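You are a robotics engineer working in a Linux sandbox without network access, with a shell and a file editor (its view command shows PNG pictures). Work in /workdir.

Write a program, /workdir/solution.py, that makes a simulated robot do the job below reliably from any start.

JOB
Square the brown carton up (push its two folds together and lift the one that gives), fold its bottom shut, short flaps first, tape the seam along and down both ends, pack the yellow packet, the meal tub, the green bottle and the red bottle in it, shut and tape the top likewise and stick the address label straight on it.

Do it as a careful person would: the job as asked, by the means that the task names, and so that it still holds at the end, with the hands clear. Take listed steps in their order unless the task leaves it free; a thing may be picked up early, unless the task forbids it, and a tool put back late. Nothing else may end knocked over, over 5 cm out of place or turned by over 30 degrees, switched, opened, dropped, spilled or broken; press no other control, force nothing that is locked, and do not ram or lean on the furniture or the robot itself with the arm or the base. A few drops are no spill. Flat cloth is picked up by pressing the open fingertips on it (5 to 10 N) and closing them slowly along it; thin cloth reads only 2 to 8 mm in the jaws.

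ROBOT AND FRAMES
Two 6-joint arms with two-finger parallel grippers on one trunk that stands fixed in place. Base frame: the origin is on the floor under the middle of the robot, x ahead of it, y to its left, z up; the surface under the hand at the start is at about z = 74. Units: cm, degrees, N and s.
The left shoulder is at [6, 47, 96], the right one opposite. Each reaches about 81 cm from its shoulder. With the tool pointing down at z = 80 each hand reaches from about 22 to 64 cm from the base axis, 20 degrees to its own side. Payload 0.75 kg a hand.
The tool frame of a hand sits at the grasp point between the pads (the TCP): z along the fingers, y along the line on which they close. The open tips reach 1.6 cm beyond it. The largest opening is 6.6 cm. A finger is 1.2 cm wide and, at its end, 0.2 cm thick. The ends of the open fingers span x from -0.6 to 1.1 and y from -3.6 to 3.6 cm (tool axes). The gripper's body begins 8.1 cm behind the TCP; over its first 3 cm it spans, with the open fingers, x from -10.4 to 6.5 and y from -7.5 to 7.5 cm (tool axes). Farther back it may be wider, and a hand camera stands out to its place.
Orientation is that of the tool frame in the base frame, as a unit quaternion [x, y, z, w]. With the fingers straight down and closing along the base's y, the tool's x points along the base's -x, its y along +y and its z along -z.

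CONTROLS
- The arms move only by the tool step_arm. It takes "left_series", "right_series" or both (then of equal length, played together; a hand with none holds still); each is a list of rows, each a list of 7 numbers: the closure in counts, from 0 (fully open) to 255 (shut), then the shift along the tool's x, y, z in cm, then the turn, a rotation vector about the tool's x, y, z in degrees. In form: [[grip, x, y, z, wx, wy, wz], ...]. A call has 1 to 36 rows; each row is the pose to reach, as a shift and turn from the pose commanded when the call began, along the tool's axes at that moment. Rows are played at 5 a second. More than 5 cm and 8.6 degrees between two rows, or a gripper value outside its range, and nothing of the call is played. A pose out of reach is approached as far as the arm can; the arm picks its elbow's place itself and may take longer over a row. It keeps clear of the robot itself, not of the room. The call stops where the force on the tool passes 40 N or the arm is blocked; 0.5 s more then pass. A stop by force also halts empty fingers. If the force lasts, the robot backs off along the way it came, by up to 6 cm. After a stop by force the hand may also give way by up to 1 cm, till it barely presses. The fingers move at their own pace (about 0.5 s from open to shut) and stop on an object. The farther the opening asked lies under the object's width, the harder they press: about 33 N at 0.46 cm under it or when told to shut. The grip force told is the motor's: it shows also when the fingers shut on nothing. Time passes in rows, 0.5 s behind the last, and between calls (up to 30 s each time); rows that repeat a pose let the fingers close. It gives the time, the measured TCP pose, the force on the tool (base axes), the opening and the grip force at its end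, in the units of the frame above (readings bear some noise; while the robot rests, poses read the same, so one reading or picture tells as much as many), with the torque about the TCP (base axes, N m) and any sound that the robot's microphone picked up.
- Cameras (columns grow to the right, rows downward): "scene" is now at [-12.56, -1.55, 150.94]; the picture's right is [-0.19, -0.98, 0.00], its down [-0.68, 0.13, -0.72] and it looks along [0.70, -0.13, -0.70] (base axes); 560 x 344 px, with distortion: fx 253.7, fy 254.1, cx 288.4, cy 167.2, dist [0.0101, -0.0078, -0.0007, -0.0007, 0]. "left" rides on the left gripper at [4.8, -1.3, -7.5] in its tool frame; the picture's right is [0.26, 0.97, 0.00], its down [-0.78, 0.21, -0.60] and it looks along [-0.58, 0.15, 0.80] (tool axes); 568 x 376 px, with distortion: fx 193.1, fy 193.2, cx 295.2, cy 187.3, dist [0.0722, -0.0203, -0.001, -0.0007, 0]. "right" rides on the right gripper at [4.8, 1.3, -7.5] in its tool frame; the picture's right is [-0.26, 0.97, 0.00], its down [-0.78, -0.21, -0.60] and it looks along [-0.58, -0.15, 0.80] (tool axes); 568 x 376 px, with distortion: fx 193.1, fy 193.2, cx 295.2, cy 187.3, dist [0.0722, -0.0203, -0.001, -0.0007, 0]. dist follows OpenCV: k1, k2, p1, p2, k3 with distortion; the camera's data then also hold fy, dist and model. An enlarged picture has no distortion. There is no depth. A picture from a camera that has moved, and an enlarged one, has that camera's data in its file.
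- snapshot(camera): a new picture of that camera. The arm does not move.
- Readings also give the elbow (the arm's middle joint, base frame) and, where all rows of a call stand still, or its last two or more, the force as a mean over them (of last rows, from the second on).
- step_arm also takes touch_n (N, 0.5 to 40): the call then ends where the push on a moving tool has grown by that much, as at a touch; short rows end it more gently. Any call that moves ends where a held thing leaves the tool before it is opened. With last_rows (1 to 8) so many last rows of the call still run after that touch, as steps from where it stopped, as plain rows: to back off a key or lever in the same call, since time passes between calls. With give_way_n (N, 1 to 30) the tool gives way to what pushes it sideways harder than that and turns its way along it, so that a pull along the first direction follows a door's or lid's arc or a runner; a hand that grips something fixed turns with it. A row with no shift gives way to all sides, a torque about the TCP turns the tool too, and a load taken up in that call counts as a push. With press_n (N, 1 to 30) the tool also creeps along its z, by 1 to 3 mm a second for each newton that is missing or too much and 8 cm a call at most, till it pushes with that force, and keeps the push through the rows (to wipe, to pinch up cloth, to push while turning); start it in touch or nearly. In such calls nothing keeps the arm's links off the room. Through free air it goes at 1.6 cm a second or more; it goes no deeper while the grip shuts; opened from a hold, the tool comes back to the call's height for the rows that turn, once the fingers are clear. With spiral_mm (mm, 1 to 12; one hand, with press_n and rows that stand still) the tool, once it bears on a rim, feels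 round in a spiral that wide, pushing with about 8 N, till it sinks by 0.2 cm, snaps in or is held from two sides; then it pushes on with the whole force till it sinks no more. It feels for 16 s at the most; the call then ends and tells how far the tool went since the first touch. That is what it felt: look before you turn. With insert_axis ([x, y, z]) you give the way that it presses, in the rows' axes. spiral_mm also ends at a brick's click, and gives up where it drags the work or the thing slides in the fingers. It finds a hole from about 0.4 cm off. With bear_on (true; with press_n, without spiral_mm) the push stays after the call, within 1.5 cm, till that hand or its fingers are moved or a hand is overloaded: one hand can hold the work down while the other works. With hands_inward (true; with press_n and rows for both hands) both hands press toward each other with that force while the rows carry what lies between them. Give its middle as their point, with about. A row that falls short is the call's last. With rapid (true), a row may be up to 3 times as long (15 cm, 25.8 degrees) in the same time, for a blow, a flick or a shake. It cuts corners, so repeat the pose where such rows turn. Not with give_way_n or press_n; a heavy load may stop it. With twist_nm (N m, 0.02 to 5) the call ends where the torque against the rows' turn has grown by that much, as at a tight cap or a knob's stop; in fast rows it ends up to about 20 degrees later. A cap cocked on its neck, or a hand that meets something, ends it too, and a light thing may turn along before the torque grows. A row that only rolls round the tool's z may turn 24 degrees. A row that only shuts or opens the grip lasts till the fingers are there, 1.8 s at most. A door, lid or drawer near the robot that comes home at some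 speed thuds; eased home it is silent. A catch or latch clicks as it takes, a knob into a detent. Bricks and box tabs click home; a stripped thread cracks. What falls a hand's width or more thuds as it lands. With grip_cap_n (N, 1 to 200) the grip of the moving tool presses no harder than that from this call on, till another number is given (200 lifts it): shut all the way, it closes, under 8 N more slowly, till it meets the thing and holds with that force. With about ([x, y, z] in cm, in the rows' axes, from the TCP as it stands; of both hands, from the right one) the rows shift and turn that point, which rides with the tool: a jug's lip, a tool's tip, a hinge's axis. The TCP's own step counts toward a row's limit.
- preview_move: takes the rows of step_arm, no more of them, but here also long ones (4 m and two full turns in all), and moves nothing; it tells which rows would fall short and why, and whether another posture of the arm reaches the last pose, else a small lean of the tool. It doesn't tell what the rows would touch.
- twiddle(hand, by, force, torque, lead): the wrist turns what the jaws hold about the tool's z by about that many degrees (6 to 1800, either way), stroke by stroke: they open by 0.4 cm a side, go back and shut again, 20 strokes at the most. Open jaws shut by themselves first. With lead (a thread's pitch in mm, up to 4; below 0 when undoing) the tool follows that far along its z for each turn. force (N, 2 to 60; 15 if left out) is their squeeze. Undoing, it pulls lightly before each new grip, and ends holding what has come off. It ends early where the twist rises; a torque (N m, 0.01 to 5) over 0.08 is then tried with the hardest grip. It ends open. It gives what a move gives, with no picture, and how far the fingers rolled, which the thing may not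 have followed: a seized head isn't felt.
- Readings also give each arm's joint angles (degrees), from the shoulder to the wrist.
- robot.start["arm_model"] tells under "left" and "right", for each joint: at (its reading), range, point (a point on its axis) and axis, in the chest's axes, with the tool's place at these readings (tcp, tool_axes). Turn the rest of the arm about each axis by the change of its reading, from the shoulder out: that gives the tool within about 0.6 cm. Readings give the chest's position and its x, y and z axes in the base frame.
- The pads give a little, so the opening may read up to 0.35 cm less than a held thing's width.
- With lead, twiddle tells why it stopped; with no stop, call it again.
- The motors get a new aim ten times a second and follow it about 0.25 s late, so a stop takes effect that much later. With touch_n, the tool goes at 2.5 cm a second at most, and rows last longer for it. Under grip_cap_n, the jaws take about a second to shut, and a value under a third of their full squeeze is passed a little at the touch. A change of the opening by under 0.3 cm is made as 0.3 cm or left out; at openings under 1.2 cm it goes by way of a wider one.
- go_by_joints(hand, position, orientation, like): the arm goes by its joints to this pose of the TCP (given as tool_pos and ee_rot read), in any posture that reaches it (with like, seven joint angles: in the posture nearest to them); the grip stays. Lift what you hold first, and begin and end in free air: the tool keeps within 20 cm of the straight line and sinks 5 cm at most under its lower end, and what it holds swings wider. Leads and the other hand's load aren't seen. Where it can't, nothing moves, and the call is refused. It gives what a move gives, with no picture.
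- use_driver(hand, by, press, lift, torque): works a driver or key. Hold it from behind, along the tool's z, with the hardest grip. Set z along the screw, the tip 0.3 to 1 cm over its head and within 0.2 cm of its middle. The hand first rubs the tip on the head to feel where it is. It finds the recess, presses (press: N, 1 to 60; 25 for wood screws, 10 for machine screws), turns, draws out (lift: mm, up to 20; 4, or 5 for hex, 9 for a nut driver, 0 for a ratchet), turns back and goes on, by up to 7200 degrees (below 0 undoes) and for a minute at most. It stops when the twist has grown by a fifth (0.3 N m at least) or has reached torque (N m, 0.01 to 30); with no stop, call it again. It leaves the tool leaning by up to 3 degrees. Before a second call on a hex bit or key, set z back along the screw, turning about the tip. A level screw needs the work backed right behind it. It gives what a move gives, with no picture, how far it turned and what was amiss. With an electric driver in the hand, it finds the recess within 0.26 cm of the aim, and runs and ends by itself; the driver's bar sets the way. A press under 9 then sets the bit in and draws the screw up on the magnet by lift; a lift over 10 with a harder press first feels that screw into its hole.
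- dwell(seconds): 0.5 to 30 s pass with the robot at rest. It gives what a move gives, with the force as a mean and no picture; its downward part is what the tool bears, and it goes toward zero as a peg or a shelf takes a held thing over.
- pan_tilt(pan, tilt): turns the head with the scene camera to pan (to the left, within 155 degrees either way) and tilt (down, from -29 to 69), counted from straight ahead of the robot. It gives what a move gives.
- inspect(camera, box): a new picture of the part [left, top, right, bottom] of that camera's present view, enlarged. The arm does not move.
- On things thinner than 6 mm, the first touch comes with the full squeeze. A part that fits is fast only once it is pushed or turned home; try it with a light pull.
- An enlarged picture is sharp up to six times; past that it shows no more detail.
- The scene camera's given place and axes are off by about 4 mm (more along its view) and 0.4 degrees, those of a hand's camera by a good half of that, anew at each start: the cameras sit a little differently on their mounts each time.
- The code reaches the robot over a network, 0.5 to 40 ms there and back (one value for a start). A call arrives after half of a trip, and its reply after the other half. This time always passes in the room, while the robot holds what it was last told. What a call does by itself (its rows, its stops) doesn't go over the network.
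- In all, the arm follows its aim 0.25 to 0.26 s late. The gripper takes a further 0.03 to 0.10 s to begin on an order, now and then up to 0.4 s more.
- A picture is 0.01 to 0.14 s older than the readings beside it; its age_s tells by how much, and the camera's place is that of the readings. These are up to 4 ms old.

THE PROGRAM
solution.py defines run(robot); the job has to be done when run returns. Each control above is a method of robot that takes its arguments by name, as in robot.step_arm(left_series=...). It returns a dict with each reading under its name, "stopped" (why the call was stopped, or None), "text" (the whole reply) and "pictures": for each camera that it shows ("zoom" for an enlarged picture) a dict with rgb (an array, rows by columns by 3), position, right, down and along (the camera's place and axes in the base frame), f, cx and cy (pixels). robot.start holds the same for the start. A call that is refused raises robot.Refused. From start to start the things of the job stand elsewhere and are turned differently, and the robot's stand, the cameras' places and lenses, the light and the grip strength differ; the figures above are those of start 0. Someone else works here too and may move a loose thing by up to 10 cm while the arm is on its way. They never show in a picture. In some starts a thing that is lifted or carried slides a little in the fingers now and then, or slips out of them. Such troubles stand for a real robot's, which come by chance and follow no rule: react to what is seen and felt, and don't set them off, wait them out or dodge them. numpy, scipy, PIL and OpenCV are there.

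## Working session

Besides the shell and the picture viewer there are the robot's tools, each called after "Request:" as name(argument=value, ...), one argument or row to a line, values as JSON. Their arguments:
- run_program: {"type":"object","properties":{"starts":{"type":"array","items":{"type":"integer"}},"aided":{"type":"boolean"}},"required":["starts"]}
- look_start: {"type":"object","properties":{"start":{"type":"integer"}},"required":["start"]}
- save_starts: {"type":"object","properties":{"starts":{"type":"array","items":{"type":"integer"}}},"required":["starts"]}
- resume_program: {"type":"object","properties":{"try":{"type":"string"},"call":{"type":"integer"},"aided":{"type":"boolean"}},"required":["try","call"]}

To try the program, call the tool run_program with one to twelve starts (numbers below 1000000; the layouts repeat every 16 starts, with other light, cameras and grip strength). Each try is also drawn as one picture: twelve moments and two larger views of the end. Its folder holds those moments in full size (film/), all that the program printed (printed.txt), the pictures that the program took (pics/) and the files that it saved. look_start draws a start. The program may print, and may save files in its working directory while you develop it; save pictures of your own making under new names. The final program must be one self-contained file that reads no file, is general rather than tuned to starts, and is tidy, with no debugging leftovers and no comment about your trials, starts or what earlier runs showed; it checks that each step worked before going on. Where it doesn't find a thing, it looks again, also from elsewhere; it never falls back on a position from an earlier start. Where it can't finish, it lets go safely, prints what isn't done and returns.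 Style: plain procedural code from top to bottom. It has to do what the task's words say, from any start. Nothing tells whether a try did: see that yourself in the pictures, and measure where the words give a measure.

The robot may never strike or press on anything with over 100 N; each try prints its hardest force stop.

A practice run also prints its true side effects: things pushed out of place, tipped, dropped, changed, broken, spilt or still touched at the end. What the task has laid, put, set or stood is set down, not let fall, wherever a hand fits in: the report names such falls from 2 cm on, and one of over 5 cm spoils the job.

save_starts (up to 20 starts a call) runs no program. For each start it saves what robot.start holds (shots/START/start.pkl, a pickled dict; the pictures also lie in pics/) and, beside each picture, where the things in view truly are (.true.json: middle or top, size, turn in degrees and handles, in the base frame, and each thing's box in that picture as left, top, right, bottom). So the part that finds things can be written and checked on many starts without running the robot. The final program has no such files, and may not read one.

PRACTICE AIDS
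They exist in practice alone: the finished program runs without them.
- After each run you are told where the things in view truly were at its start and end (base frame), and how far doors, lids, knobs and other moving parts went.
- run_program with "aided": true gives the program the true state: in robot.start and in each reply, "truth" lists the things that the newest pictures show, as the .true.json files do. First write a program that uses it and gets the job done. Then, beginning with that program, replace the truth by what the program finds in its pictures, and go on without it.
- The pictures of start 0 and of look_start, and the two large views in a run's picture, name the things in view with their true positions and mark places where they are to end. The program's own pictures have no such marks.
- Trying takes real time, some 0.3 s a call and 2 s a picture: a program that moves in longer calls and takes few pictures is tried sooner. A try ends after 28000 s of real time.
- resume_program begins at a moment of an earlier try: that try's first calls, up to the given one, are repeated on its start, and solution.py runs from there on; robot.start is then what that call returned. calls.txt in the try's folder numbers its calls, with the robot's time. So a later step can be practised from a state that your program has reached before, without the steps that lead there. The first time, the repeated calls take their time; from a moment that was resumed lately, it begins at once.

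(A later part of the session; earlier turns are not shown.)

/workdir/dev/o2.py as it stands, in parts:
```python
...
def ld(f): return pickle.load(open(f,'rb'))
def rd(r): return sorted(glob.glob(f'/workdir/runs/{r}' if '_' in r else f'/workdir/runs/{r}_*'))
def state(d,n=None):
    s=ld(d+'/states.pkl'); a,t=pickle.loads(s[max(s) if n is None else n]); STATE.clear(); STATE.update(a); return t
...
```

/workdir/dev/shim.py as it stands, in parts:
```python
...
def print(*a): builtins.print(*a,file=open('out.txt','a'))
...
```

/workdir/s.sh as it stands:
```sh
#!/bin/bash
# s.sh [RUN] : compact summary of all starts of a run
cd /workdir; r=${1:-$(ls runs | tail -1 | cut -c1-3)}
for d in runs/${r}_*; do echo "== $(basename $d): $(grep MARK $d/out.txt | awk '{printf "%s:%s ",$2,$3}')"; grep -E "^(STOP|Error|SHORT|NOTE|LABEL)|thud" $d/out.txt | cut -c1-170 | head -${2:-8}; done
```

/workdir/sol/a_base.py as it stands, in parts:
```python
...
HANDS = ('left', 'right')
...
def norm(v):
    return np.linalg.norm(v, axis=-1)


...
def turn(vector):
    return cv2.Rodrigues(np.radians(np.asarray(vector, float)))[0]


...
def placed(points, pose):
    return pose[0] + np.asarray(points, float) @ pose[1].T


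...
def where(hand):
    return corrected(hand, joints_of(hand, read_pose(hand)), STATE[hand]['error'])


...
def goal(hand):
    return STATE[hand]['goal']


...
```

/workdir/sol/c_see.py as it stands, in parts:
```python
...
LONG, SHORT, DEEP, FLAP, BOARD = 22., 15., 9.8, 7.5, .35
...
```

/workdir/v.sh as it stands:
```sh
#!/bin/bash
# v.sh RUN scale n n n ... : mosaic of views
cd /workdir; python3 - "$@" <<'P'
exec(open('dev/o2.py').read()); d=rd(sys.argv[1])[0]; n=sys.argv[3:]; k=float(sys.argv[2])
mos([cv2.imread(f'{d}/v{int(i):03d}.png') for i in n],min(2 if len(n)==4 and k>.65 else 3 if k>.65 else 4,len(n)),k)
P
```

Request:
run_program(
  starts=[1,2,3,4,5,7],
  aided=true,
)

```text
start 1: the program ran to its end; ended at 416 s after 214 calls; force stops 0; side effects: none; picture: runs/071_start1/film.png
truly, at the start (base frame, cm): brown carton middle [47.8, -8.0, 74.2], turned -87.0 degrees; yellow packet middle [52.6, 28.3, 75.7], turned -81.0 degrees; brown carton inside top [43.1, -8.2, 81.8], turned -87.0 degrees; meal tub middle [41.1, 14.1, 76.2], turned 123.0 degrees; green bottle middle [49.2, 15.5, 78.2], turned 88.0 degrees; red bottle middle [35.2, 24.2, 78.2], turned 130.0 degrees; address label middle [62.9, 14.4, 81.5], turned -88.0 degrees; brown carton left bottom flap middle [38.9, -4.8, 74.8], turned to 0.0 degrees (shut 90.0, open 0.0); brown carton front bottom flap middle [38.7, -8.4, 74.2], turned to 0.0 degrees (shut 90.0, open 0.0); brown carton left wall middle [47.7, -4.5, 74.8], turned to 2.0 degrees (shut 90.0, open 0.0); brown carton back bottom flap middle [39.4, -23.3, 75.1], turned to 0.0 degrees (shut 90.0, open 0.0); brown carton back wall middle [48.5, -22.9, 75.1], turned to 178.0 degrees (shut 90.0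, open 0.0); brown carton left top flap middle [56.4, -4.1, 74.8], turned to 0.0 degrees (shut 90.0, open 0.0); brown carton front top flap middle [56.9, -7.6, 74.2], turned to 0.0 degrees (shut 90.0, open 0.0); brown carton back top flap middle [57.6, -22.5, 75.1], turned to 0.0 degrees (shut 90.0, open 0.0); label feeder middle [65.5, 14.5, 77.7], turned -88.0 degrees
truly, at the end (base frame, cm): brown carton middle [50.1, -2.3, 85.4], turned -91.0 degrees; yellow packet middle [52.6, 28.3, 75.7], turned -81.0 degrees; brown carton inside top [54.7, -10.0, 85.2], turned -91.0 degrees; meal tub middle [41.1, 14.1, 76.2], turned 123.0 degrees; green bottle middle [49.2, 15.5, 78.2], turned 88.0 degrees; red bottle middle [35.2, 24.2, 78.2], turned 130.0 degrees; address label middle [62.9, 14.4, 81.5], turned -88.0 degrees; brown carton back wall middle [50.0, -17.6, 85.3], turned to 91.2 degrees (shut 90.0, open 0.0); brown carton back top flap middle [40.8, -17.5, 85.3], turned to 1.2 degrees (shut 90.0, open 0.0); brown carton back bottom flap middle [55.3, -13.9, 85.4], turned to 89.9 degrees (shut 90.0, open 0.0); brown carton right wall middle [50.0, -10.2, 96.5], turned to 88.8 degrees (shut 90.0, open 0.0); brown carton right bottom flap middle [55.0, -10.2, 92.7], turned to 89.7 degrees (shut 90.0, open 0.0); brown carton right top flap middle [41.3, -10.1, 96.5], turned to -0.0 degrees (shut 90.0, open 0.0); brown carton front bottom flap middle [55.4, -6.1, 85.3], turned to 89.8 degrees (shut 90.0, open 0.0); brown carton left bottom flap middle [55.0, -9.8, 78.0], turned to 89.7 degrees (shut 90.0, open 0.0); brown carton left wall middle [50.0, -9.7, 74.2], turned to 88.8 degrees (shut 90.0, open 0.0)
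truly, parts that move: brown carton left bottom flap turns from 90 (shut) to 0 (open) degrees: 0 at the start, 0 to 100.1 on the way, 89.7 at the end; brown carton front bottom flap turns from 90 (shut) to 0 (open) degrees: 0 at the start, 0 to 89.9 on the way, 89.8 at the end; brown carton left wall turns from 90 (shut) to 0 (open) degrees: 2 at the start, 2 to 135 on the way, 88.8 at the end; brown carton back bottom flap turns from 90 (shut) to 0 (open) degrees: 0 at the start, 0 to 90.3 on the way, 89.9 at the end; brown carton back wall turns from 90 (shut) to 0 (open) degrees: 178 at the start, 45 to 178 on the way, 91.2 at the end; brown carton left top flap turns from 90 (shut) to 0 (open) degrees: 0 at the start, 0 to 1 on the way, 1 at the end; brown carton front top flap turns from 90 (shut) to 0 (open) degrees: 0 at the start, -1.4 to 3.6 on the way, 1 at the end; brown carton back top flap turns from 90 (shut) to 0 (open) degrees: 0 at the start, -1.6 to 3.5 on the way, 1.2 at the end

start 2: the program ran to its end; ended at 439 s after 210 calls; force stops 0; side effects: none; picture: runs/071_start2/film.png
truly, at the start (base frame, cm): brown carton middle [44.0, -4.8, 74.2], turned -109.0 degrees; yellow packet middle [46.3, 28.6, 75.7], turned 92.0 degrees; brown carton inside top [39.5, -3.3, 81.8], turned -109.0 degrees; meal tub middle [31.9, 29.1, 76.2], turned 69.0 degrees; green bottle middle [36.5, 14.7, 78.2], turned 112.0 degrees; red bottle middle [27.8, 19.0, 78.2], turned -103.0 degrees; address label middle [58.8, 17.8, 81.5], turned -101.0 degrees; brown carton back bottom flap middle [30.4, -16.0, 75.1], turned to 0.0 degrees (shut 90.0, open 0.0); brown carton front bottom flap middle [35.3, -1.8, 74.2], turned to 0.0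 degrees (shut 90.0, open 0.0); brown carton left bottom flap middle [36.8, 1.4, 74.8], turned to 0.0 degrees (shut 90.0, open 0.0); brown carton back wall middle [39.1, -19.0, 75.1], turned to 178.0 degrees (shut 90.0, open 0.0); brown carton left wall middle [45.1, -1.5, 74.8], turned to 2.0 degrees (shut 90.0, open 0.0); brown carton back top flap middle [47.7, -22.0, 75.1], turned to 0.0 degrees (shut 90.0, open 0.0); brown carton front top flap middle [52.6, -7.8, 74.2], turned to 0.0 degrees (shut 90.0, open 0.0); brown carton left top flap middle [53.4, -4.3, 74.8], turned to 0.0 degrees (shut 90.0, open 0.0); label feeder middle [61.4, 17.3, 77.7], turned -101.0 degrees
truly, at the end (base frame, cm): brown carton middle [43.4, -4.2, 74.2], turned -99.0 degrees; yellow packet middle [46.3, 28.6, 75.7], turned 92.0 degrees; brown carton inside top [38.8, -3.5, 81.8], turned -99.0 degrees; meal tub middle [31.9, 29.1, 76.2], turned 69.0 degrees; green bottle middle [36.5, 14.7, 78.2], turned 112.0 degrees; red bottle middle [27.8, 19.0, 78.2], turned -103.0 degrees; address label middle [58.8, 17.8, 81.5], turned -101.0 degrees; red tape gun middle [47.8, -65.6, 76.9], turned -8.0 degrees
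truly, parts that move: brown carton back bottom flap turns from 90 (shut) to 0 (open) degrees: 0 at the start, 0 to 0.2 on the way, 0.2 at the end; brown carton front bottom flap turns from 90 (shut) to 0 (open) degrees: 0 at the start, 0 to 1.2 on the way, 1.1 at the end; brown carton left bottom flap turns from 90 (shut) to 0 (open) degrees: 0 at the start, -0.1 to 0 on the way, -0.1 at the end; brown carton back wall turns from 90 (shut) to 0 (open) degrees: 178 at the start, 90.5 to 178 on the way, 148.6 at the end; brown carton left wall turns from 90 (shut) to 0 (open) degrees: 2 at the start, 2 to 89.5 on the way, 31.4 at the end; brown carton back top flap turns from 90 (shut) to 0 (open) degrees: 0 at the start, 0 to 0 on the way, 0 at the end; brown carton front top flap turns from 90 (shut) to 0 (open) degrees: 0 at the start, 0 to 0.8 on the way, 0.7 at the end; brown carton left top flap turns from 90 (shut) to 0 (open) degrees: 0 at the start, 0 to 0.1 on the way, 0.1 at the end

start 3: the program ran to its end; ended at 416 s after 215 calls; force stops 0; side effects: none; picture: runs/071_start3/film.png
truly, at the start (base frame, cm): brown carton middle [50.5, -6.0, 74.2], turned -87.0 degrees; yellow packet middle [53.3, 27.4, 75.7], turned -5.0 degrees; brown carton inside top [45.8, -6.3, 81.8], turned -87.0 degrees; meal tub middle [52.8, 11.9, 76.2], turned 99.0 degrees; green bottle middle [40.0, 13.7, 78.2], turned 116.0 degrees; red bottle middle [43.4, 24.5, 78.2], turned -146.0 degrees; address label middle [64.2, 14.5, 81.5], turned -112.0 degrees; brown carton left bottom flap middle [41.6, -3.0, 74.8], turned to 0.0 degrees (shut 90.0, open 0.0); brown carton front bottom flap middle [41.4, -6.5, 74.2], turned to 0.0 degrees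 (shut 90.0, open 0.0); brown carton back bottom flap middle [42.2, -21.5, 75.1], turned to 0.0 degrees (shut 90.0, open 0.0); brown carton left wall middle [50.3, -2.5, 74.8], turned to 2.0 degrees (shut 90.0, open 0.0); label feeder middle [66.6, 13.6, 77.7], turned -112.0 degrees; brown carton back wall middle [51.3, -21.0, 75.1], turned to 178.0 degrees (shut 90.0, open 0.0); brown carton left top flap middle [59.0, -2.0, 74.8], turned to 0.0 degrees (shut 90.0, open 0.0); brown carton front top flap middle [59.6, -5.5, 74.2], turned to 0.0 degrees (shut 90.0, open 0.0)
truly, at the end (base frame, cm): brown carton middle [45.8, -2.6, 85.4], turned -91.0 degrees; yellow packet middle [53.3, 27.4, 75.7], turned -5.0 degrees; brown carton inside top [50.4, -10.3, 85.2], turned -91.0 degrees; meal tub middle [52.8, 11.9, 76.2], turned 99.0 degrees; green bottle middle [40.0, 13.7, 78.2], turned 116.0 degrees; red bottle middle [43.4, 24.5, 78.2], turned -146.0 degrees; address label middle [64.2, 14.5, 81.5], turned -112.0 degrees; brown carton back wall middle [45.6, -18.0, 85.3], turned to 91.4 degrees (shut 90.0, open 0.0); brown carton back top flap middle [36.4, -17.7, 85.3], turned to 1.3 degrees (shut 90.0, open 0.0); brown carton back bottom flap middle [50.9, -14.2, 85.4], turned to 89.9 degrees (shut 90.0, open 0.0); brown carton right wall middle [45.7, -10.6, 96.5], turned to 88.6 degrees (shut 90.0, open 0.0); brown carton right bottom flap middle [50.6, -10.6, 92.7], turned to 89.7 degrees (shut 90.0, open 0.0); brown carton right top flap middle [36.9, -10.4, 96.5], turned to 0.0 degrees (shut 90.0, open 0.0); brown carton front bottom flap middle [51.1, -6.5, 85.3], turned to 89.6 degrees (shut 90.0, open 0.0); brown carton left bottom flap middle [50.6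, -10.1, 78.0], turned to 89.7 degrees (shut 90.0, open 0.0); brown carton left wall middle [45.7, -10.0, 74.2], turned to 88.6 degrees (shut 90.0, open 0.0)
truly, parts that move: brown carton left bottom flap turns from 90 (shut) to 0 (open) degrees: 0 at the start, 0 to 110.4 on the way, 89.7 at the end; brown carton front bottom flap turns from 90 (shut) to 0 (open) degrees: 0 at the start, 0 to 89.7 on the way, 89.6 at the end; brown carton back bottom flap turns from 90 (shut) to 0 (open) degrees: 0 at the start, 0 to 90.3 on the way, 89.9 at the end; brown carton left wall turns from 90 (shut) to 0 (open) degrees: 2 at the start, 2 to 135 on the way, 88.6 at the end; brown carton back wall turns from 90 (shut) to 0 (open) degrees: 178 at the start, 45 to 178 on the way, 91.4 at the end; brown carton left top flap turns from 90 (shut) to 0 (open) degrees: 0 at the start, 0 to 1 on the way, 1 at the end; brown carton front top flap turns from 90 (shut) to 0 (open) degrees: 0 at the start, -0.7 to 3.4 on the way, 1.4 at the end; brown carton right bottom flap turns from 90 (shut) to 0 (open) degrees: -0 at the start, -0 to 98 on the way, 89.7 at the end

start 4: the program ran to its end; ended at 430 s after 204 calls; force stops 0; side effects: none; picture: runs/071_start4/film.png
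truly, at the start (base frame, cm): brown carton middle [49.9, -6.4, 74.2], turned -84.0 degrees; yellow packet middle [43.1, 27.9, 75.7], turned 136.0 degrees; brown carton inside top [45.2, -6.8, 81.8], turned -84.0 degrees; meal tub middle [57.8, 28.0, 76.2], turned -150.0 degrees; green bottle middle [48.8, 11.0, 78.2], turned -17.0 degrees; red bottle middle [40.7, 14.2, 78.2], turned -170.0 degrees; address label middle [60.4, 15.8, 81.5], turned -93.0 degrees; brown carton front bottom flap middle [40.8, -7.3, 74.2], turned to 0.0 degrees (shut 90.0, open 0.0); brown carton left bottom flap middle [40.9, -3.8, 74.8], turned to 0.0 degrees (shut 90.0, open 0.0); brown carton back bottom flap middle [42.3, -22.2, 75.1], turned to 0.0 degrees (shut 90.0, open 0.0); brown carton left wall middle [49.6, -2.9, 74.8], turned to 2.0 degrees (shut 90.0, open 0.0); brown carton back wall middle [51.4, -21.3, 75.1], turned to 178.0 degrees (shut 90.0, open 0.0); brown carton left top flap middle [58.3, -2.0, 74.8], turned to 0.0 degrees (shut 90.0, open 0.0); label feeder middle [63.0, 15.7, 77.7], turned -93.0 degrees; brown carton front top flap middle [59.0, -5.5, 74.2], turned to 0.0 degrees (shut 90.0, open 0.0); brown carton back top flap middle [60.5, -20.4, 75.1], turned to 0.0 degrees (shut 90.0, open 0.0)
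truly, at the end (base frame, cm): brown carton middle [38.1, 26.2, 74.2], turned -89.0 degrees; yellow packet middle [23.1, 48.4, 27.7], turned -87.0 degrees; brown carton inside top [33.4, 26.1, 81.8], turned -89.0 degrees; meal tub middle [57.8, 28.0, 76.2], turned -150.0 degrees; green bottle middle [48.7, 49.5, 28.1], turned 0.0 degrees; red bottle middle [39.9, 46.5, 28.1], turned -178.0 degrees; address label middle [60.4, 15.8, 81.5], turned -93.0 degrees; brown carton left bottom flap middle [29.3, 30.9, 78.7], turned to -0.2 degrees (shut 90.0, open 0.0); brown carton left wall middle [38.0, 31.0, 78.7], turned to 33.4 degrees (shut 90.0, open 0.0); brown carton left top flap middle [46.8, 31.2, 78.6], turned to 0.8 degrees (shut 90.0, open 0.0); brown carton front bottom flap middle [29.0, 26.0, 74.2], turned to 1.0 degrees (shut 90.0, open 0.0); red tape gun middle [47.7, -65.4, 76.9], turned -8.0 degrees; brown carton front top flap middle [47.2, 26.4, 74.2], turned to 0.8 degrees (shut 90.0, open 0.0)
truly, parts that move: brown carton front bottom flap turns from 90 (shut) to 0 (open) degrees: 0 at the start, 0 to 1.1 on the way, 1 at the end; brown carton left bottom flap turns from 90 (shut) to 0 (open) degrees: 0 at the start, -0.2 to 0 on the way, -0.2 at the end; brown carton back bottom flap turns from 90 (shut) to 0 (open) degrees: 0 at the start, 0 to 0.1 on the way, 0.1 at the end; brown carton left wall turns from 90 (shut) to 0 (open) degrees: 2 at the start, 2 to 89.9 on the way, 33.4 at the end; brown carton back wall turns from 90 (shut) to 0 (open) degrees: 178 at the start, 90.1 to 178 on the way, 146.6 at the end; brown carton left top flap turns from 90 (shut) to 0 (open) degrees: 0 at the start, -0.1 to 0.8 on the way, 0.8 at the end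; brown carton front top flap turns from 90 (shut) to 0 (open) degrees: 0 at the start, 0 to 0.9 on the way, 0.8 at the end; brown carton back top flap turns from 90 (shut) to 0 (open) degrees: 0 at the start, 0 to 0 on the way, 0 at the end

start 5: the program ran to its end; ended at 862 s after 466 calls; force stops 3, the hardest at 40 N; side effects: none; picture: runs/071_start5/film.png
truly, at the start (base frame, cm): brown carton middle [42.6, -6.2, 74.2], turned -77.0 degrees; yellow packet middle [58.0, 30.8, 75.7], turned 32.0 degrees; brown carton inside top [38.0, -7.3, 81.8], turned -77.0 degrees; meal tub middle [48.8, 13.2, 76.2], turned -98.0 degrees; green bottle middle [39.6, 10.8, 78.2], turned 96.0 degrees; red bottle middle [49.8, 25.2, 78.2], turned -92.0 degrees; address label middle [63.4, 17.5, 81.5], turned -102.0 degrees; brown carton left bottom flap middle [33.3, -4.7, 74.8], turned to 0.0 degrees (shut 90.0, open 0.0); brown carton front bottom flap middle [33.7, -8.2, 74.2], turned to 0.0 degrees (shut 90.0, open 0.0); brown carton left wall middle [41.9, -2.8, 74.8], turned to 2.0 degrees (shut 90.0, open 0.0); brown carton back bottom flap middle [37.0, -22.9, 75.1], turned to 0.0 degrees (shut 90.0, open 0.0); brown carton back wall middle [45.9, -20.8, 75.1], turned to 178.0 degrees (shut 90.0, open 0.0); brown carton left top flap middle [50.4, -0.9, 74.8], turned to 0.0 degrees (shut 90.0, open 0.0); brown carton front top flap middle [51.5, -4.2, 74.2], turned to 0.0 degrees (shut 90.0, open 0.0); brown carton back top flap middle [54.9, -18.8, 75.1], turned to 0.0 degrees (shut 90.0, open 0.0); label feeder middle [65.9, 16.9, 77.7], turned -102.0 degrees
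truly, at the end (base frame, cm): brown carton middle [42.9, -0.2, 79.5], turned 4.0 degrees; address label middle [43.2, -4.3, 85.0], turned -87.0 degrees; red tape gun middle [54.0, -45.4, 76.9], turned -4.0 degrees
truly, parts that move: brown carton left bottom flap turns from 90 (shut) to 0 (open) degrees: 0 at the start, 0 to 94.1 on the way, 89.7 at the end; brown carton front bottom flap turns from 90 (shut) to 0 (open) degrees: 0 at the start, 0 to 90 on the way, 90 at the end; brown carton left wall turns from 90 (shut) to 0 (open) degrees: 2 at the start, 2 to 135 on the way, 89.6 at the end; brown carton back bottom flap turns from 90 (shut) to 0 (open) degrees: 0 at the start, 0 to 90.3 on the way, 90 at the end; brown carton back wall turns from 90 (shut) to 0 (open) degrees: 178 at the start, 45 to 178 on the way, 90.4 at the end; brown carton left top flap turns from 90 (shut) to 0 (open) degrees: 0 at the start, -1.7 to 100.6 on the way, 89.8 at the end; brown carton front top flap turns from 90 (shut) to 0 (open) degrees: 0 at the start, -0.2 to 90.3 on the way, 90.2 at the end; brown carton back top flap turns from 90 (shut) to 0 (open) degrees: 0 at the start, -40.2 to 90.3 on the way, 90 at the end

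start 7: the program ran to its end; ended at 445 s after 208 calls; force stops 0; side effects: none; picture: runs/071_start7/film.png
truly, at the start (base frame, cm): yellow packet middle [56.8, 30.1, 75.7], turned 31.0 degrees; brown carton inside top [45.3, -4.0, 81.8], turned -90.0 degrees; meal tub middle [50.5, 15.0, 76.2], turned -90.0 degrees; green bottle middle [39.9, 20.0, 78.2], turned 118.0 degrees; red bottle middle [39.1, 31.3, 78.2], turned -18.0 degrees; address label middle [61.0, 17.0, 81.5], turned -90.0 degrees; brown carton front bottom flap middle [40.9, -4.0, 74.2], turned to 0.0 degrees (shut 90.0, open 0.0); brown carton left bottom flap middle [41.3, -0.5, 74.8], turned to 0.0 degrees (shut 90.0, open 0.0); brown carton back bottom flap middle [40.9, -19.0, 75.1], turned to 0.0 degrees (shut 90.0, open 0.0); brown carton left wall middle [50.0, -0.5, 74.8], turned to 2.0 degrees (shut 90.0, open 0.0); brown carton back wall middle [50.0, -19.0, 75.1], turned to 178.0 degrees (shut 90.0, open 0.0); brown carton left top flap middle [58.7, -0.5, 74.8], turned to 0.0 degrees (shut 90.0, open 0.0); brown carton front top flap middle [59.1, -4.0, 74.2], turned to 0.0 degrees (shut 90.0, open 0.0); brown carton back top flap middle [59.1, -19.0, 75.1], turned to 0.0 degrees (shut 90.0, open 0.0); label feeder middle [63.6, 17.0, 77.7], turned -90.0 degrees
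truly, at the end (base frame, cm): brown carton middle [37.6, -3.7, 74.2], turned -86.0 degrees; yellow packet middle [56.8, 30.1, 75.7], turned 31.0 degrees; brown carton inside top [32.9, -4.0, 81.8], turned -86.0 degrees; meal tub middle [50.5, 15.0, 76.2], turned -90.0 degrees; green bottle middle [39.9, 20.0, 78.2], turned 118.0 degrees; red bottle middle [39.1, 31.3, 78.2], turned -18.0 degrees; address label middle [61.0, 17.0, 81.5], turned -90.0 degrees; red tape gun middle [49.2, -65.3, 76.9], turned -7.0 degrees
truly, parts that move: brown carton front bottom flap turns from 90 (shut) to 0 (open) degrees: 0 at the start, 0 to 1.1 on the way, 1.1 at the end; brown carton left bottom flap turns from 90 (shut) to 0 (open) degrees: 0 at the start, -0.1 to 0 on the way, -0.1 at the end; brown carton back bottom flap turns from 90 (shut) to 0 (open) degrees: 0 at the start, 0 to 0.1 on the way, 0.1 at the end; brown carton left wall turns from 90 (shut) to 0 (open) degrees: 2 at the start, 2 to 89.7 on the way, 34.1 at the end; brown carton back wall turns from 90 (shut) to 0 (open) degrees: 178 at the start, 90.3 to 178 on the way, 145.9 at the end; brown carton left top flap turns from 90 (shut) to 0 (open) degrees: 0 at the start, -0.2 to 0 on the way, -0.2 at the end; brown carton front top flap turns from 90 (shut) to 0 (open) degrees: 0 at the start, 0 to 0.7 on the way, 0.7 at the end; brown carton back top flap turns from 90 (shut) to 0 (open) degrees: 0 at the start, 0 to 0 on the way, 0 at the end
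```

```bash
cd /workdir && ./s.sh
```

```text
== 071_start1: cal:44 parked:59 square:90 stood:102 creased:120 shut:159 gun:170 taped:197 turned:211 
Error ['pack:1286', 'spread_box:1156', 'pinch:1141', 'require:35'] RuntimeError: a top flap could not be gripped
== 071_start2: cal:44 parked:59 square:180 
HEARD 80 thud
SHORT 182 ['erect_carton:1369', 'stand_up:792', 'send_rows:221']  row 1 (row 1: the arm would meet the robot's body; short by 1.3 cm and 0.0 degrees)
SHORT 183 ['erect_carton:1369', 'stand_up:793', 'settle:286', 'send_rows:221']  row 1 (row 1: the arm would meet the robot's body; short by 2.1 cm and 0.0 degrees)
Error ['erect_carton:1372', 'require:35'] RuntimeError: the carton could not be stood up
== 071_start3: cal:44 parked:59 square:90 stood:102 creased:120 shut:159 gun:170 taped:197 turned:211 
Error ['pack:1286', 'spread_box:1156', 'pinch:1141', 'require:35'] RuntimeError: a top flap could not be gripped
== 071_start4: cal:44 parked:59 square:174 
HEARD 80 thud
HEARD 171 thud
HEARD 173 thud, thud
SHORT 176 ['erect_carton:1369', 'stand_up:792', 'send_rows:221']  row 2 (row 2: the arm would meet the robot's body; short by 3.2 cm and 0.0 degrees)
SHORT 177 ['erect_carton:1369', 'stand_up:793', 'settle:286', 'send_rows:221']  row 1 (row 1: the arm would meet the robot's body; short by 1.7 cm and 1.0 degrees)
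SHORT 178 ['erect_carton:1369', 'stand_up:794', 'send_rows:221']  row 1 (row 1: the arm would meet the robot's body; short by 1.7 cm and 0.0 degrees)
SHORT 181 ['erect_carton:1369', 'stand_up:798', 'send_rows:221']  row 1 (row 1: the arm would meet the robot's body; short by 2.3 cm and 1.0 degrees)
Error ['erect_carton:1372', 'require:35'] RuntimeError: the carton could not be stood up
== 071_start5: cal:44 parked:59 square:90 stood:102 creased:121 shut:160 gun:171 taped:198 turned:212 spread:229 packed:324 returned:339 creased:359 shut:401 gun:411 taped:438 DONE:466 
STOP 366 ['seal:1070', 'shut_flaps:879', 'send_rows:221'] row 12 (left hand): the force on the tool passed its limit at 40 N (the reading
STOP 372 ['seal:1070', 'shut_flaps:892', 'steer:318', 'send_rows:221'] row 1 (left hand): the force on the tool passed its limit at 40 N (the readings
STOP 381 ['seal:1070', 'shut_flaps:892', 'steer:318', 'send_rows:221'] row 2 (left hand): the force on the tool passed its limit at 40 N (the readings
LABEL {'name': 'address label', 'centre': [43.2, -4.3, 85.0], 'size': [7.6, 11.4, 0.0], 'yaw': -87.0, 'tilt': 0, 'foot_top_z': [85.0, 85.0], 'n': 466}
== 071_start7: cal:44 parked:60 square:178 
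HEARD 81 thud
SHORT 180 ['erect_carton:1369', 'stand_up:792', 'send_rows:221']  row 2 (row 2: the arm would meet the robot's body; short by 2.9 cm and 0.0 degrees)
SHORT 181 ['erect_carton:1369', 'stand_up:793', 'settle:286', 'send_rows:221']  row 1 (row 1: the arm would meet the robot's body; short by 2.1 cm and 0.0 degrees)
Error ['erect_carton:1372', 'require:35'] RuntimeError: the carton could not be stood up
```

```bash
cd /workdir && cat > dev/an1.py <<'P'
exec(open('dev/o2.py').read())
for r in sys.argv[1:]:
    d=rd(r)[0]; L=ld(d+'/log.pkl'); print('==',r); k=0
    for n,name,kw,rep,fr in L:
        if not any('roll_fold' in f for f in fr) : continue
        T=state(d,n); e=T['brown carton']; a=T.get('brown carton left wall',{}); b=T['brown carton back wall']; ang=a['now'] if a['n']>=b['n'] else 180-b['now']
        R=turn((e['yaw']+90)*Z); o=np.array(e['centre'])+R@[0,11.2,-.2]
        tip=R.T@(placed([.25,0,1.6],where('right'))-o)+LONG*Y; t2=turn(ang*X)@tip
        tl=R.T@(placed([.25,0,1.6],where('left'))-o)
        print(n,'ang',round(ang),'o',o[:2].round(1),round(e['yaw']+90),'age',n-e['n'],'tip in wall',t2.round(1),'L',tl.round(1) if norm(tl)<8 else '','lag',(where('right')[0]-goal('right')[0]).round(1),'F',np.round(rep['right_force']))
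        k+=1
        if k>=8: break
P
python3 dev/an1.py 071_start2 071_start7 071_start5 071_start1
```

```text
== 071_start2
73 ang 2 o [42.8 -7.1] 3 age 0 tip in wall [ -0.3 -15.6  -0.3] L [-0.2 -0.2  0.2] lag [-0.3 -0.6 -0.1] F [  8. -18.  -3.]
74 ang 22 o [42.8 -7.1] 3 age 0 tip in wall [ -0.3 -15.6  -0.5] L [-0.2 -0.2  0.2] lag [-0.3 -0.6 -0.2] F [  6. -14.  -2.]
75 ang 42 o [42.9 -7.1] 3 age 0 tip in wall [ -0.3 -15.4  -0.7] L [-0.3 -0.2  0.2] lag [-0.3 -0.6 -0.3] F [ 3. -8.  0.]
76 ang 66 o [42.8 -7.2] 4 age 0 tip in wall [ -0.4 -15.2  -0.8] L [-0.1 -0.   0. ] lag [ 0.1 -0.6 -0.3] F [-1. -6.  1.]
77 ang 83 o [42.8 -7.2] 4 age 0 tip in wall [ -0.4 -15.   -0.9] L [-0.2 -0.   0. ] lag [ 0.  -0.8 -0.4] F [ 1. -4. -1.]
78 ang 90 o [42.9 -7.2] 4 age 0 tip in wall [ -0.4 -15.   -0.9] L [-0.2 -0.   0. ] lag [ 0.1 -1.7 -0.3] F [-6. -8.  5.]
81 ang 32 o [44.8  5.6] -8 age 0 tip in wall [  2.9 -14.1   6.8] L  lag [-0.3 -0.9 -1.1] F [-6. -3.  2.]
82 ang 32 o [44.8  5.6] -8 age 0 tip in wall [  2.5 -11.3   7. ] L  lag [-0.1 -1.1 -1. ] F [-6. -4.  0.]
== 071_start7
74 ang 2 o [44.3 -7.5] -1 age 0 tip in wall [ -0.8 -15.6  -0.3] L [-0.7  0.1  0.1] lag [-0.2 -0.7 -0.1] F [  6. -19.  -4.]
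75 ang 23 o [44.4 -7.6] -1 age 0 tip in wall [ -0.9 -15.5  -0.5] L [-0.7  0.2  0.1] lag [-0.2 -0.6  0. ] F [  3. -14.  -1.]
76 ang 42 o [44.4 -7.6] -1 age 0 tip in wall [ -0.8 -15.3  -0.7] L [-0.7  0.2  0.1] lag [-0.2 -0.5 -0.1] F [-1. -9.  1.]
77 ang 66 o [44.3 -7.6] 0 age 0 tip in wall [ -1.1 -15.1  -0.8] L [-0.7  0.3 -0.1] lag [-0.  -0.4 -0.3] F [ 1. -4.  0.]
78 ang 84 o [44.3 -7.7] 0 age 0 tip in wall [ -1.1 -15.   -0.9] L [-0.7  0.4 -0.1] lag [ 0.1 -0.7 -0.4] F [-0. -3. -0.]
79 ang 90 o [44.4 -7.7] 0 age 0 tip in wall [ -1.  -15.   -0.7] L [-0.8  0.4 -0.1] lag [ 0.2 -1.6 -0.3] F [-8. -8.  3.]
82 ang 31 o [36.5  6. ] 6 age 0 tip in wall [  3.1 -15.2   6.7] L  lag [-0.3 -0.8 -0.9] F [-5. -3.  1.]
83 ang 31 o [36.5  6. ] 6 age 0 tip in wall [  3.4 -12.3   6.8] L  lag [-0.2 -1.  -0.9] F [-7. -3.  1.]
== 071_start5
73 ang 2 o [45.9 -7. ] -4 age 0 tip in wall [ -0.8 -15.6  -0.2] L [-0.8  0.   0.1] lag [-0.4 -0.5 -0. ] F [  4. -16.  -1.]
74 ang 22 o [46.1 -7. ] -4 age 0 tip in wall [ -0.9 -15.5  -0.4] L [-0.8  0.1  0.1] lag [-0.3 -0.4 -0.1] F [  5. -13.  -2.]
75 ang 41 o [45.8 -7.1] -3 age 0 tip in wall [ -1.2 -15.4  -0.6] L [-0.5  0.1  0.1] lag [-0.3 -0.5 -0.3] F [-2. -8.  0.]
76 ang 66 o [45.9 -7.2] -3 age 0 tip in wall [ -1.  -15.2  -0.7] L [-0.6  0.3  0.1] lag [ 0.  -0.4 -0.2] F [-0. -4. -1.]
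77 ang 83 o [45.9 -7.2] -3 age 0 tip in wall [ -1.  -15.1  -0.8] L [-0.6  0.3 -0. ] lag [-0.  -0.6 -0.2] F [-1. -3.  1.]
78 ang 89 o [45.8 -7.3] -2 age 0 tip in wall [ -1.  -15.   -0.8] L [-0.5  0.4 -0. ] lag [ 0.2 -1.8 -0.2] F [ -9. -10.  11.]
81 ang 111 o [45.8 -7.2] -2 age 0 tip in wall [ -1.1 -14.9  -0.8] L  lag [ 0.1 -0.6 -0.2] F [-4. -0.  6.]
82 ang 123 o [45.8 -7.1] -2 age 0 tip in wall [ -1.3 -13.9  -0.8] L  lag [-0.2 -1.  -0.9] F [-7. -4.  1.]
== 071_start1
73 ang 2 o [44.6 -7.2] 0 age 0 tip in wall [ -0.9 -15.5  -0.3] L [-0.9  0.   0.3] lag [-0.1 -0.6 -0.1] F [  6. -19.  -3.]
74 ang 22 o [44.7 -7.3] 0 age 0 tip in wall [ -1.  -15.5  -0.5] L [-0.9  0.   0.3] lag [-0.2 -0.6 -0.2] F [  4. -14.  -1.]
75 ang 41 o [44.7 -7.4] 0 age 0 tip in wall [ -1.  -15.3  -0.6] L [-0.9  0.2  0.2] lag [-0.1 -0.7 -0.3] F [ 1. -9.  0.]
76 ang 65 o [44.8 -7.4] 0 age 0 tip in wall [ -1.  -15.2  -0.7] L [-1.   0.2  0.1] lag [ 0.  -0.6 -0.3] F [-1. -5.  2.]
77 ang 83 o [44.6 -7.4] 1 age 0 tip in wall [ -1.1 -15.   -0.8] L [-0.8  0.3  0. ] lag [ 0.2 -0.8 -0.3] F [-0. -4.  0.]
78 ang 90 o [44.6 -7.4] 1 age 0 tip in wall [ -1.1 -15.   -0.8] L [-0.8  0.3  0. ] lag [ 0.2 -1.7 -0.3] F [-8. -8.  7.]
81 ang 111 o [44.6 -7.4] 1 age 0 tip in wall [ -1.1 -14.8  -0.7] L  lag [ 0.  -0.7 -0.3] F [-4. -2.  5.]
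82 ang 123 o [44.5 -7.2] 1 age 0 tip in wall [ -1.3 -14.   -0.8] L  lag [-0.3 -1.  -0.9] F [-6. -3.  0.]
```

```bash
cd /workdir && cat > dev/an2.py <<'P'
exec(open('dev/o2.py').read())
for r in sys.argv[2:]:
    d=rd(r)[0]; L=ld(d+'/log.pkl'); print('==',r); k=0
    for n,name,kw,rep,fr in L:
        if not any(sys.argv[1] in f for f in fr) or name!='step_arm': continue
        T=state(d,n); e=T['brown carton']
        print(n,rep['t'],e['centre'],e['yaw'],e['tilt'],'age',n-e['n'],*[f"{h[0]} {placed([.25,0,1.6],where(h)).round(1)} e{(where(h)[0]-goal(h)[0]).round(1)} F{np.round(rep[h+'_force']).astype(int)}" for h in HANDS],rep.get('heard') or '')
P
python3 dev/an2.py turn_over 071_start1 071_start5 | cut -c1-200; grep -h -A3 "MARK taped" runs/071_start[135]/out.txt | grep tint; grep -h "^see" runs/071_start1/out.txt | tail -3
```

```text
== 071_start1
199 384.0 [42.3, -2.8, 86.9] -179.0 90 age 0 l [41.8 -0.7 87.9] e[-0.2 -0.  -0.4] F[-6  5  2] r [ 41.7 -20.   88.3] e[-0.1  0.1  0. ] F[0 0 2] 
200 385.3 [42.4, -2.8, 86.9] -180.0 90 age 0 l [42.3 -2.1 87.7] e[0.3 0.1 0.1] F[-6  6  2] r [ 42.  -18.7  87.7] e[ 0.1 -0.1  0.1] F[-6 -3  3] 
201 386.0 [42.5, -2.7, 86.9] 180.0 90 age 0 l [42.4 -2.1 87.7] e[0.4 0.1 0.1] F[-3  7  1] r [ 41.9 -18.5  87.8] e[0.  0.1 0.1] F[-6 -7  2] 
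202 386.9 [42.4, -2.7, 86.9] 180.0 90 age 0 l [42.3 -2.1 87.8] e[0.3 0.1 0.2] F[-6 14  1] r [ 41.8 -18.5  87.8] e[-0.   0.1  0.2] F[ -7 -10   2] 
203 389.2 [41.9, -5.4, 93.2] 180.0 86 age 0 l [41.7 -4.6 94.1] e[ 0.2  0.1 -0.9] F[ 0  6 -6] r [ 41.4 -21.   95.2] e[-0.1  0.1  0.2] F[ 3 -5 -5] 
204 397.0 [42.3, -5.5, 92.0] 5.0 87 age 0 l [41.5 -4.8 94.1] e[ 0.  -0.2 -0.4] F[ 9 -1 -3] r [ 41.4 -21.1  95.1] e[-0.   0.3  0.5] F[ 8 -7 -2] 
205 398.3 [45.8, -7.7, 88.4] -177.0 91 age 0 l [41.5 -7.2 91.9] e[0.5 0.1 0.9] F[-6 15  6] r [ 41.1 -23.5  91.6] e[0.1 0.1 0.6] F[ 4 -7  5] 
206 400.3 [48.2, -7.9, 85.4] -91.0 91 age 0 l [42.1 -7.4 82.7] e[ 1.1 -0.1  1.8] F[-3 12  9] r [ 41.7 -23.6  82. ] e[0.7 0.1 1.2] F[-6 -8 10] 
207 402.0 [48.4, -8.1, 85.4] -92.0 91 age 0 l [42.1 -7.5 80.3] e[ 1.1 -0.1  1.7] F[-4 12  9] r [ 41.8 -23.7  79.7] e[ 0.8 -0.   1. ] F[-4 -8  7] 
208 403.3 [48.3, -8.0, 85.4] -90.0 91 age 0 l [41.  -5.7 78. ] e[ 0.   0.1 -0.7] F[ 6 -7 -6] r [ 41.2 -24.9  78.8] e[0.2 0.3 0. ] F[ 4  0 -3] 
209 405.3 [48.3, -8.0, 85.4] -90.0 91 age 0 l [41.3 -2.3 99.5] e[ 0.3 -0.  -0.5] F[ 0  0 -5] r [ 40.8 -28.7 100. ] e[-0.1 -0.  -0. ] F[ 0  1 -4] 
210 410.0 [48.3, -8.0, 85.4] -90.0 91 age 0 l [ 30.1  53.2 101.7] e[-0.  -0.3 -0.3] F[-4 -1 -3] r [ 30.  -53.4 101.7] e[-0.1  0.  -0.3] F[ 6 -2  3] 
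== 071_start5
200 381.1 [43.8, -0.6, 86.9] -178.0 90 age 0 l [42.7  1.9 88.1] e[-0.3  0.3 -0.2] F[-4  4  3] r [ 43.3 -17.6  88. ] e[-0.3  0.2 -0.3] F[1 0 3] 
201 382.5 [44.0, -0.7, 86.9] -178.0 90 age 0 l [43.6  0.2 87.8] e[0.6 0.1 0.2] F[-7  9  4] r [ 43.8 -16.5  87.9] e[ 0.3 -0.2  0.3] F[-7 -6  3] 
202 383.2 [44.1, -0.7, 86.9] -178.0 90 age 0 l [43.7  0.2 87.8] e[0.6 0.1 0.2] F[-5 10  2] r [ 43.9 -16.5  87.9] e[ 0.3 -0.2  0.3] F[-6 -9  3] 
203 383.9 [44.1, -0.7, 86.9] -178.0 90 age 0 l [43.7  0.2 87.8] e[0.6 0.1 0.2] F[-5 14  1] r [ 43.8 -16.4  87.9] e[ 0.3 -0.1  0.3] F[ -4 -11   1] 
204 386.4 [42.8, -4.4, 93.0] -179.0 85 age 0 l [42.4 -3.4 94. ] e[ 0.4  0.2 -1. ] F[ 1  8 -7] r [ 42.3 -20.   95.3] e[ 0.1 -0.   0.3] F[ 6 -4 -3] 
205 394.2 [42.6, -4.6, 94.7] 1.0 84 age 0 l [42.1 -3.8 93.9] e[ 0.1 -0.5 -0.6] F[ 8  2 -3] r [ 42.4 -20.3  95.2] e[ 0.1 -0.1  0.6] F[ 8 -7 -2] 
206 395.6 [41.6, -8.1, 91.4] 0.0 86 age 0 l [41.  -7.3 90.6] e[ 0.  -0.  -0.4] F[-7 16  2] r [ 41.2 -23.7  91.4] e[ 0.2 -0.   0.3] F[ 1 -8  3] 
207 397.5 [41.7, -8.2, 81.3] 0.0 85 age 0 l [41.1 -7.5 80.5] e[ 0.1 -0.2 -0.3] F[-6 15  4] r [ 41.2 -23.8  81.5] e[ 0.2 -0.2  0.7] F[ -5 -10   3] 
208 399.2 [41.9, -8.2, 79.5] 0.0 87 age 0 l [41.3 -7.4 78.7] e[ 0.3 -0.1  0.1] F[-6 16  7] r [ 41.4 -23.9  79.2] e[ 0.4 -0.2  0.6] F[ -4 -12   4] 
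209 400.5 [42.0, -8.0, 79.5] 0.0 90 age 0 l [41.2 -5.9 78.1] e[ 0.2 -0.1 -0.7] F[ 6 -6 -6] r [ 41.2 -24.9  79. ] e[0.2 0.3 0.2] F[ 4  2 -3] 
210 402.2 [42.0, -8.0, 79.5] 0.0 90 age 0 l [41.2 -2.9 99.2] e[ 0.2 -0.6 -0.8] F[-1 -1 -4] r [ 41.4 -29.1  99.8] e[ 0.4 -0.5 -0.2] F[ 0  1 -3] 
211 406.7 [42.0, -8.0, 79.5] 0.0 90 age 0 l [ 30.   53.3 101.8] e[-0.2 -0.1 -0.3] F[-3 -2 -3] r [ 29.9 -53.4 101.6] e[-0.2  0.  -0.5] F[4 0 1] 
tint [1.  1.1 1.1 1.1 1.2 1.1 1.2 1.2 1.2 1.2 1.2 1.6 1.5 1.6]
tint [1.  1.1 1.1 1.1 1.2 1.1 1.2 1.2 1.2 1.2 1.2 1.4 1.4 1.3]
tint [1.2 1.2 1.1 1.2 1.2 1.2 1.2 1.2 1.2 1.2 1.2 1.4 1.3 1.4]
tint [1.1 1.  1.1 1.1 1.1 1.1 1.2 1.2 1.2 1.3 1.2 1.4 1.5 1.3]
see [ 42.  -10.6  -0.6   0.8][90 90 90 90] err[-0.3  0.2 -1.6] 159 bb=90 fb=89 lb=90 lw=88 rb=90 ton [42.4, -3.1, 86.9] y-179 t90
see [ 41.9 -10.4  -0.4   0.3][90 84 90 87] err[-0.3  0.1 -1.4] 197 bb=90 rb=89 ton [42.3, -2.8, 86.9] y-179 t90
see [ 46.9 -15.8  -1.4  -1.9][ -4  33  32 -11] err[-1.4 -0.1 88.6] 211 bb=89 ton [48.3, -8.0, 85.4] y-90 t91
```

```bash
cd /workdir && sed -n '/MARK spread/,/MARK gun 411/p' runs/071_start5/out.txt | grep -v "^REACH\|^in \|^pick" | cut -c1-175; ./v.sh 071_start5 0.75 324 365 369
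```

```text
MARK spread 229 439.3
hover 234 yellow packet [57.6 31.1 31.4] err [-0.4  0.3] -1
yellow packet clear 1.6 [-12.  66.  37. -14.  92. 138.]
down 242 l [40.3 -7.6 77.9] e[-0.   0.1  0.5] F[0 2 2] g4.3
see [37.5 -5.  -0.5 -4.4][ -3   2  26 -38] err[-0.7  0.  -0.5]old 249 bt=-40 ton [37.9, 2.7, 79.5] y0 t90
hover 254 meal tub [48.2 13.4  0. ] err [-0.6  0.2] 0
meal tub clear 2.3 [-35.  52.  62.  -9.  68. 108.]
hover 267 meal tub [54.6  9.   0. ] err [-0.3  0.4] 0
meal tub clear 0.5 [-44.  63.  43.  21.  66. -71.]
down 276 l [34.3 -8.8 79.2] e[-0.   0.   0.9] F[ 2 -2  1] g5.17
see [37.4 -5.  -0.5 -3.2][ -2   2  28 -34] err[-0.8  0.  -0.5]old 283 bt=-40 ton [37.9, 2.7, 79.5] y0 t90
hover 288 green bottle [39.2 11.1  0. ] err [-0.4  0.3] 0
green bottle clear 3.0 [-53.  24. 114.  59.  15. -76.]
down 298 l [45.7 -9.3 83.9] e[-0.1  0.1  0.8] F[ 2 -3  2] g2.48
see [37.8 -5.  -0.4 -3.1][  0   2  26 -38] err[-0.4  0.  -0.4]old 305 bt=-40 ton [37.9, 2.7, 79.5] y0 t90
hover 310 red bottle [49.3 25.6  0. ] err [-0.5  0.4] 0
red bottle clear 6.1 [-26.  33.  88.  -1.  55.  15.]
down 317 l [29.2 -6.3 83.3] e[-0.1  0.1  0.1] F[  5 -10   9] g2.5
see [37.7 -5.  -0.7 -3.2][  0   2  26 -38] err[-0.4  0.  -0.7]old 324 bt=-40 ton [37.9, 2.6, 79.5] y0 t90
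MARK packed 324 590.9
see [43.  -9.4 -3.4 -5.8][-3  1 23 -6] err[-0.4 -0.  -0.4]old 339 bt=-7 ton [43.5, -1.7, 79.5] y-3 t90
MARK returned 339 620.6
see [43.2 -9.6 -0.4 -3.7][21 49  2 -6] err[-0.3  0.1 -0.4]old 349 bt=-7 ton [43.1, -2.0, 79.5] y0 t90
see [43.5 -9.6 -1.5 -3.7][21  0 35 -5] err[-0.3 -0.1 -1.5]old 359 bt=-7 ton [43.5, -1.8, 79.5] y0 t90
MARK creased 359 661.1
95 362 l [36.2 -3.8 85.6] e[ 0.3 -0.2  0.4] F[-1  7  6] g6.6 r [50.4 -8.1 86.8] e[ 0.3 -0.1  1.2] F[ 1 -1  6] g0.0
 362 bt=-7 fb=89 lb=89 lt=96 lw=87 rb=89 rt=82 ton [43.4, -1.9, 79.5] y0 t90
see [43.3 -9.6 -0.  -4.3][90  2 90 -6] err[-0.4  0.1 -0. ] 364 bt=-7 lb=89 lt=96 lw=87 rb=89 rt=87 ton [43.4, -2.0, 79.5] y0 t90
STOP 366 ['seal:1070', 'shut_flaps:879', 'send_rows:221'] row 12 (left hand): the force on the tool passed its limit at 40 N (the reading
48 367 l [35.8 -2.9 86.7] e[ 0.2 -0.5  1.4] F[0 7 8] g0.34 r [49.9 -8.5 86.5] e[-0.2  0.5  0.9] F[9 8 2] g0.0
 367 bt=-7 ft=40 lb=89 lt=91 lw=87 rb=89 rt=94 ton [42.8, -1.5, 80.5] y0 t94
see [43.3 -9.  -0.   1.1][ 90  53  88 -13] err[ 0.2  0.1 -1. ] 369 bb=89 bt=-7 fb=89 ft=40 lb=89 lt=91 lw=87 rt=83 ton [42.7, -1.5, 80.5] y1 t94
STOP 372 ['seal:1070', 'shut_flaps:892', 'steer:318', 'send_rows:221'] row 1 (left hand): the force on the tool passed its limit at 40 N (the readings
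STOP 381 ['seal:1070', 'shut_flaps:892', 'steer:318', 'send_rows:221'] row 2 (left hand): the force on the tool passed its limit at 40 N (the readings
see [44.  -7.8  6.6  4.9][90 59 86 90] err[0.5 0.1 1.6] 384 bb=89 bt=90 ft=37 lb=89 lt=90 lw=89 rt=90 ton [42.8, -0.4, 81.4] y5 t97
see [43.1 -7.7  3.8  0.2][90 24 84 90] err[-0.4  0.2  0.8] 389 bb=89 bt=90 fb=89 ft=19 lt=90 rb=89 rt=90 ton [43.0, -0.3, 79.6] y3 t90
held 397 l [37.2 -7.7 86.6] e[-0.1  0.1  0.3] F[ 0 -4 14] g6.59 r [ 44.9 -10.5  87.2] e[-0.3  1.1  0.7] F[ 1  6 17] g4.96
 397 bb=89 bt=90 ft=90 lb=89 lt=90 lw=89 rt=90 ton [43.0, -0.3, 79.5] y3 t90
see [43.1 -7.8  3.  -0.8][90 89 90 90] err[-0.4  0.2 -0. ] 401 bb=89 bt=90 fb=89 ft=90 lb=89 lt=90 lw=89 rt=90 ton [43.0, -0.3, 79.5] y3 t90
MARK shut 401 715.7
hover 405 tape gun [ 48.5 -64.9  -7.2] err [-0.5  0.2] 1
MARK gun 411 736.5[ WARN:0@0.207] global loadsave.cpp:275 findDecoder imread_('/workdir/runs/071_start5/v365.png'): can't open/read file: check file path/integrity
Traceback (most recent call last):
  File "<stdin>", line 2, in <module>
  File "<string>", line 16, in mos
AttributeError: 'NoneType' object has no attribute 'ndim'
```

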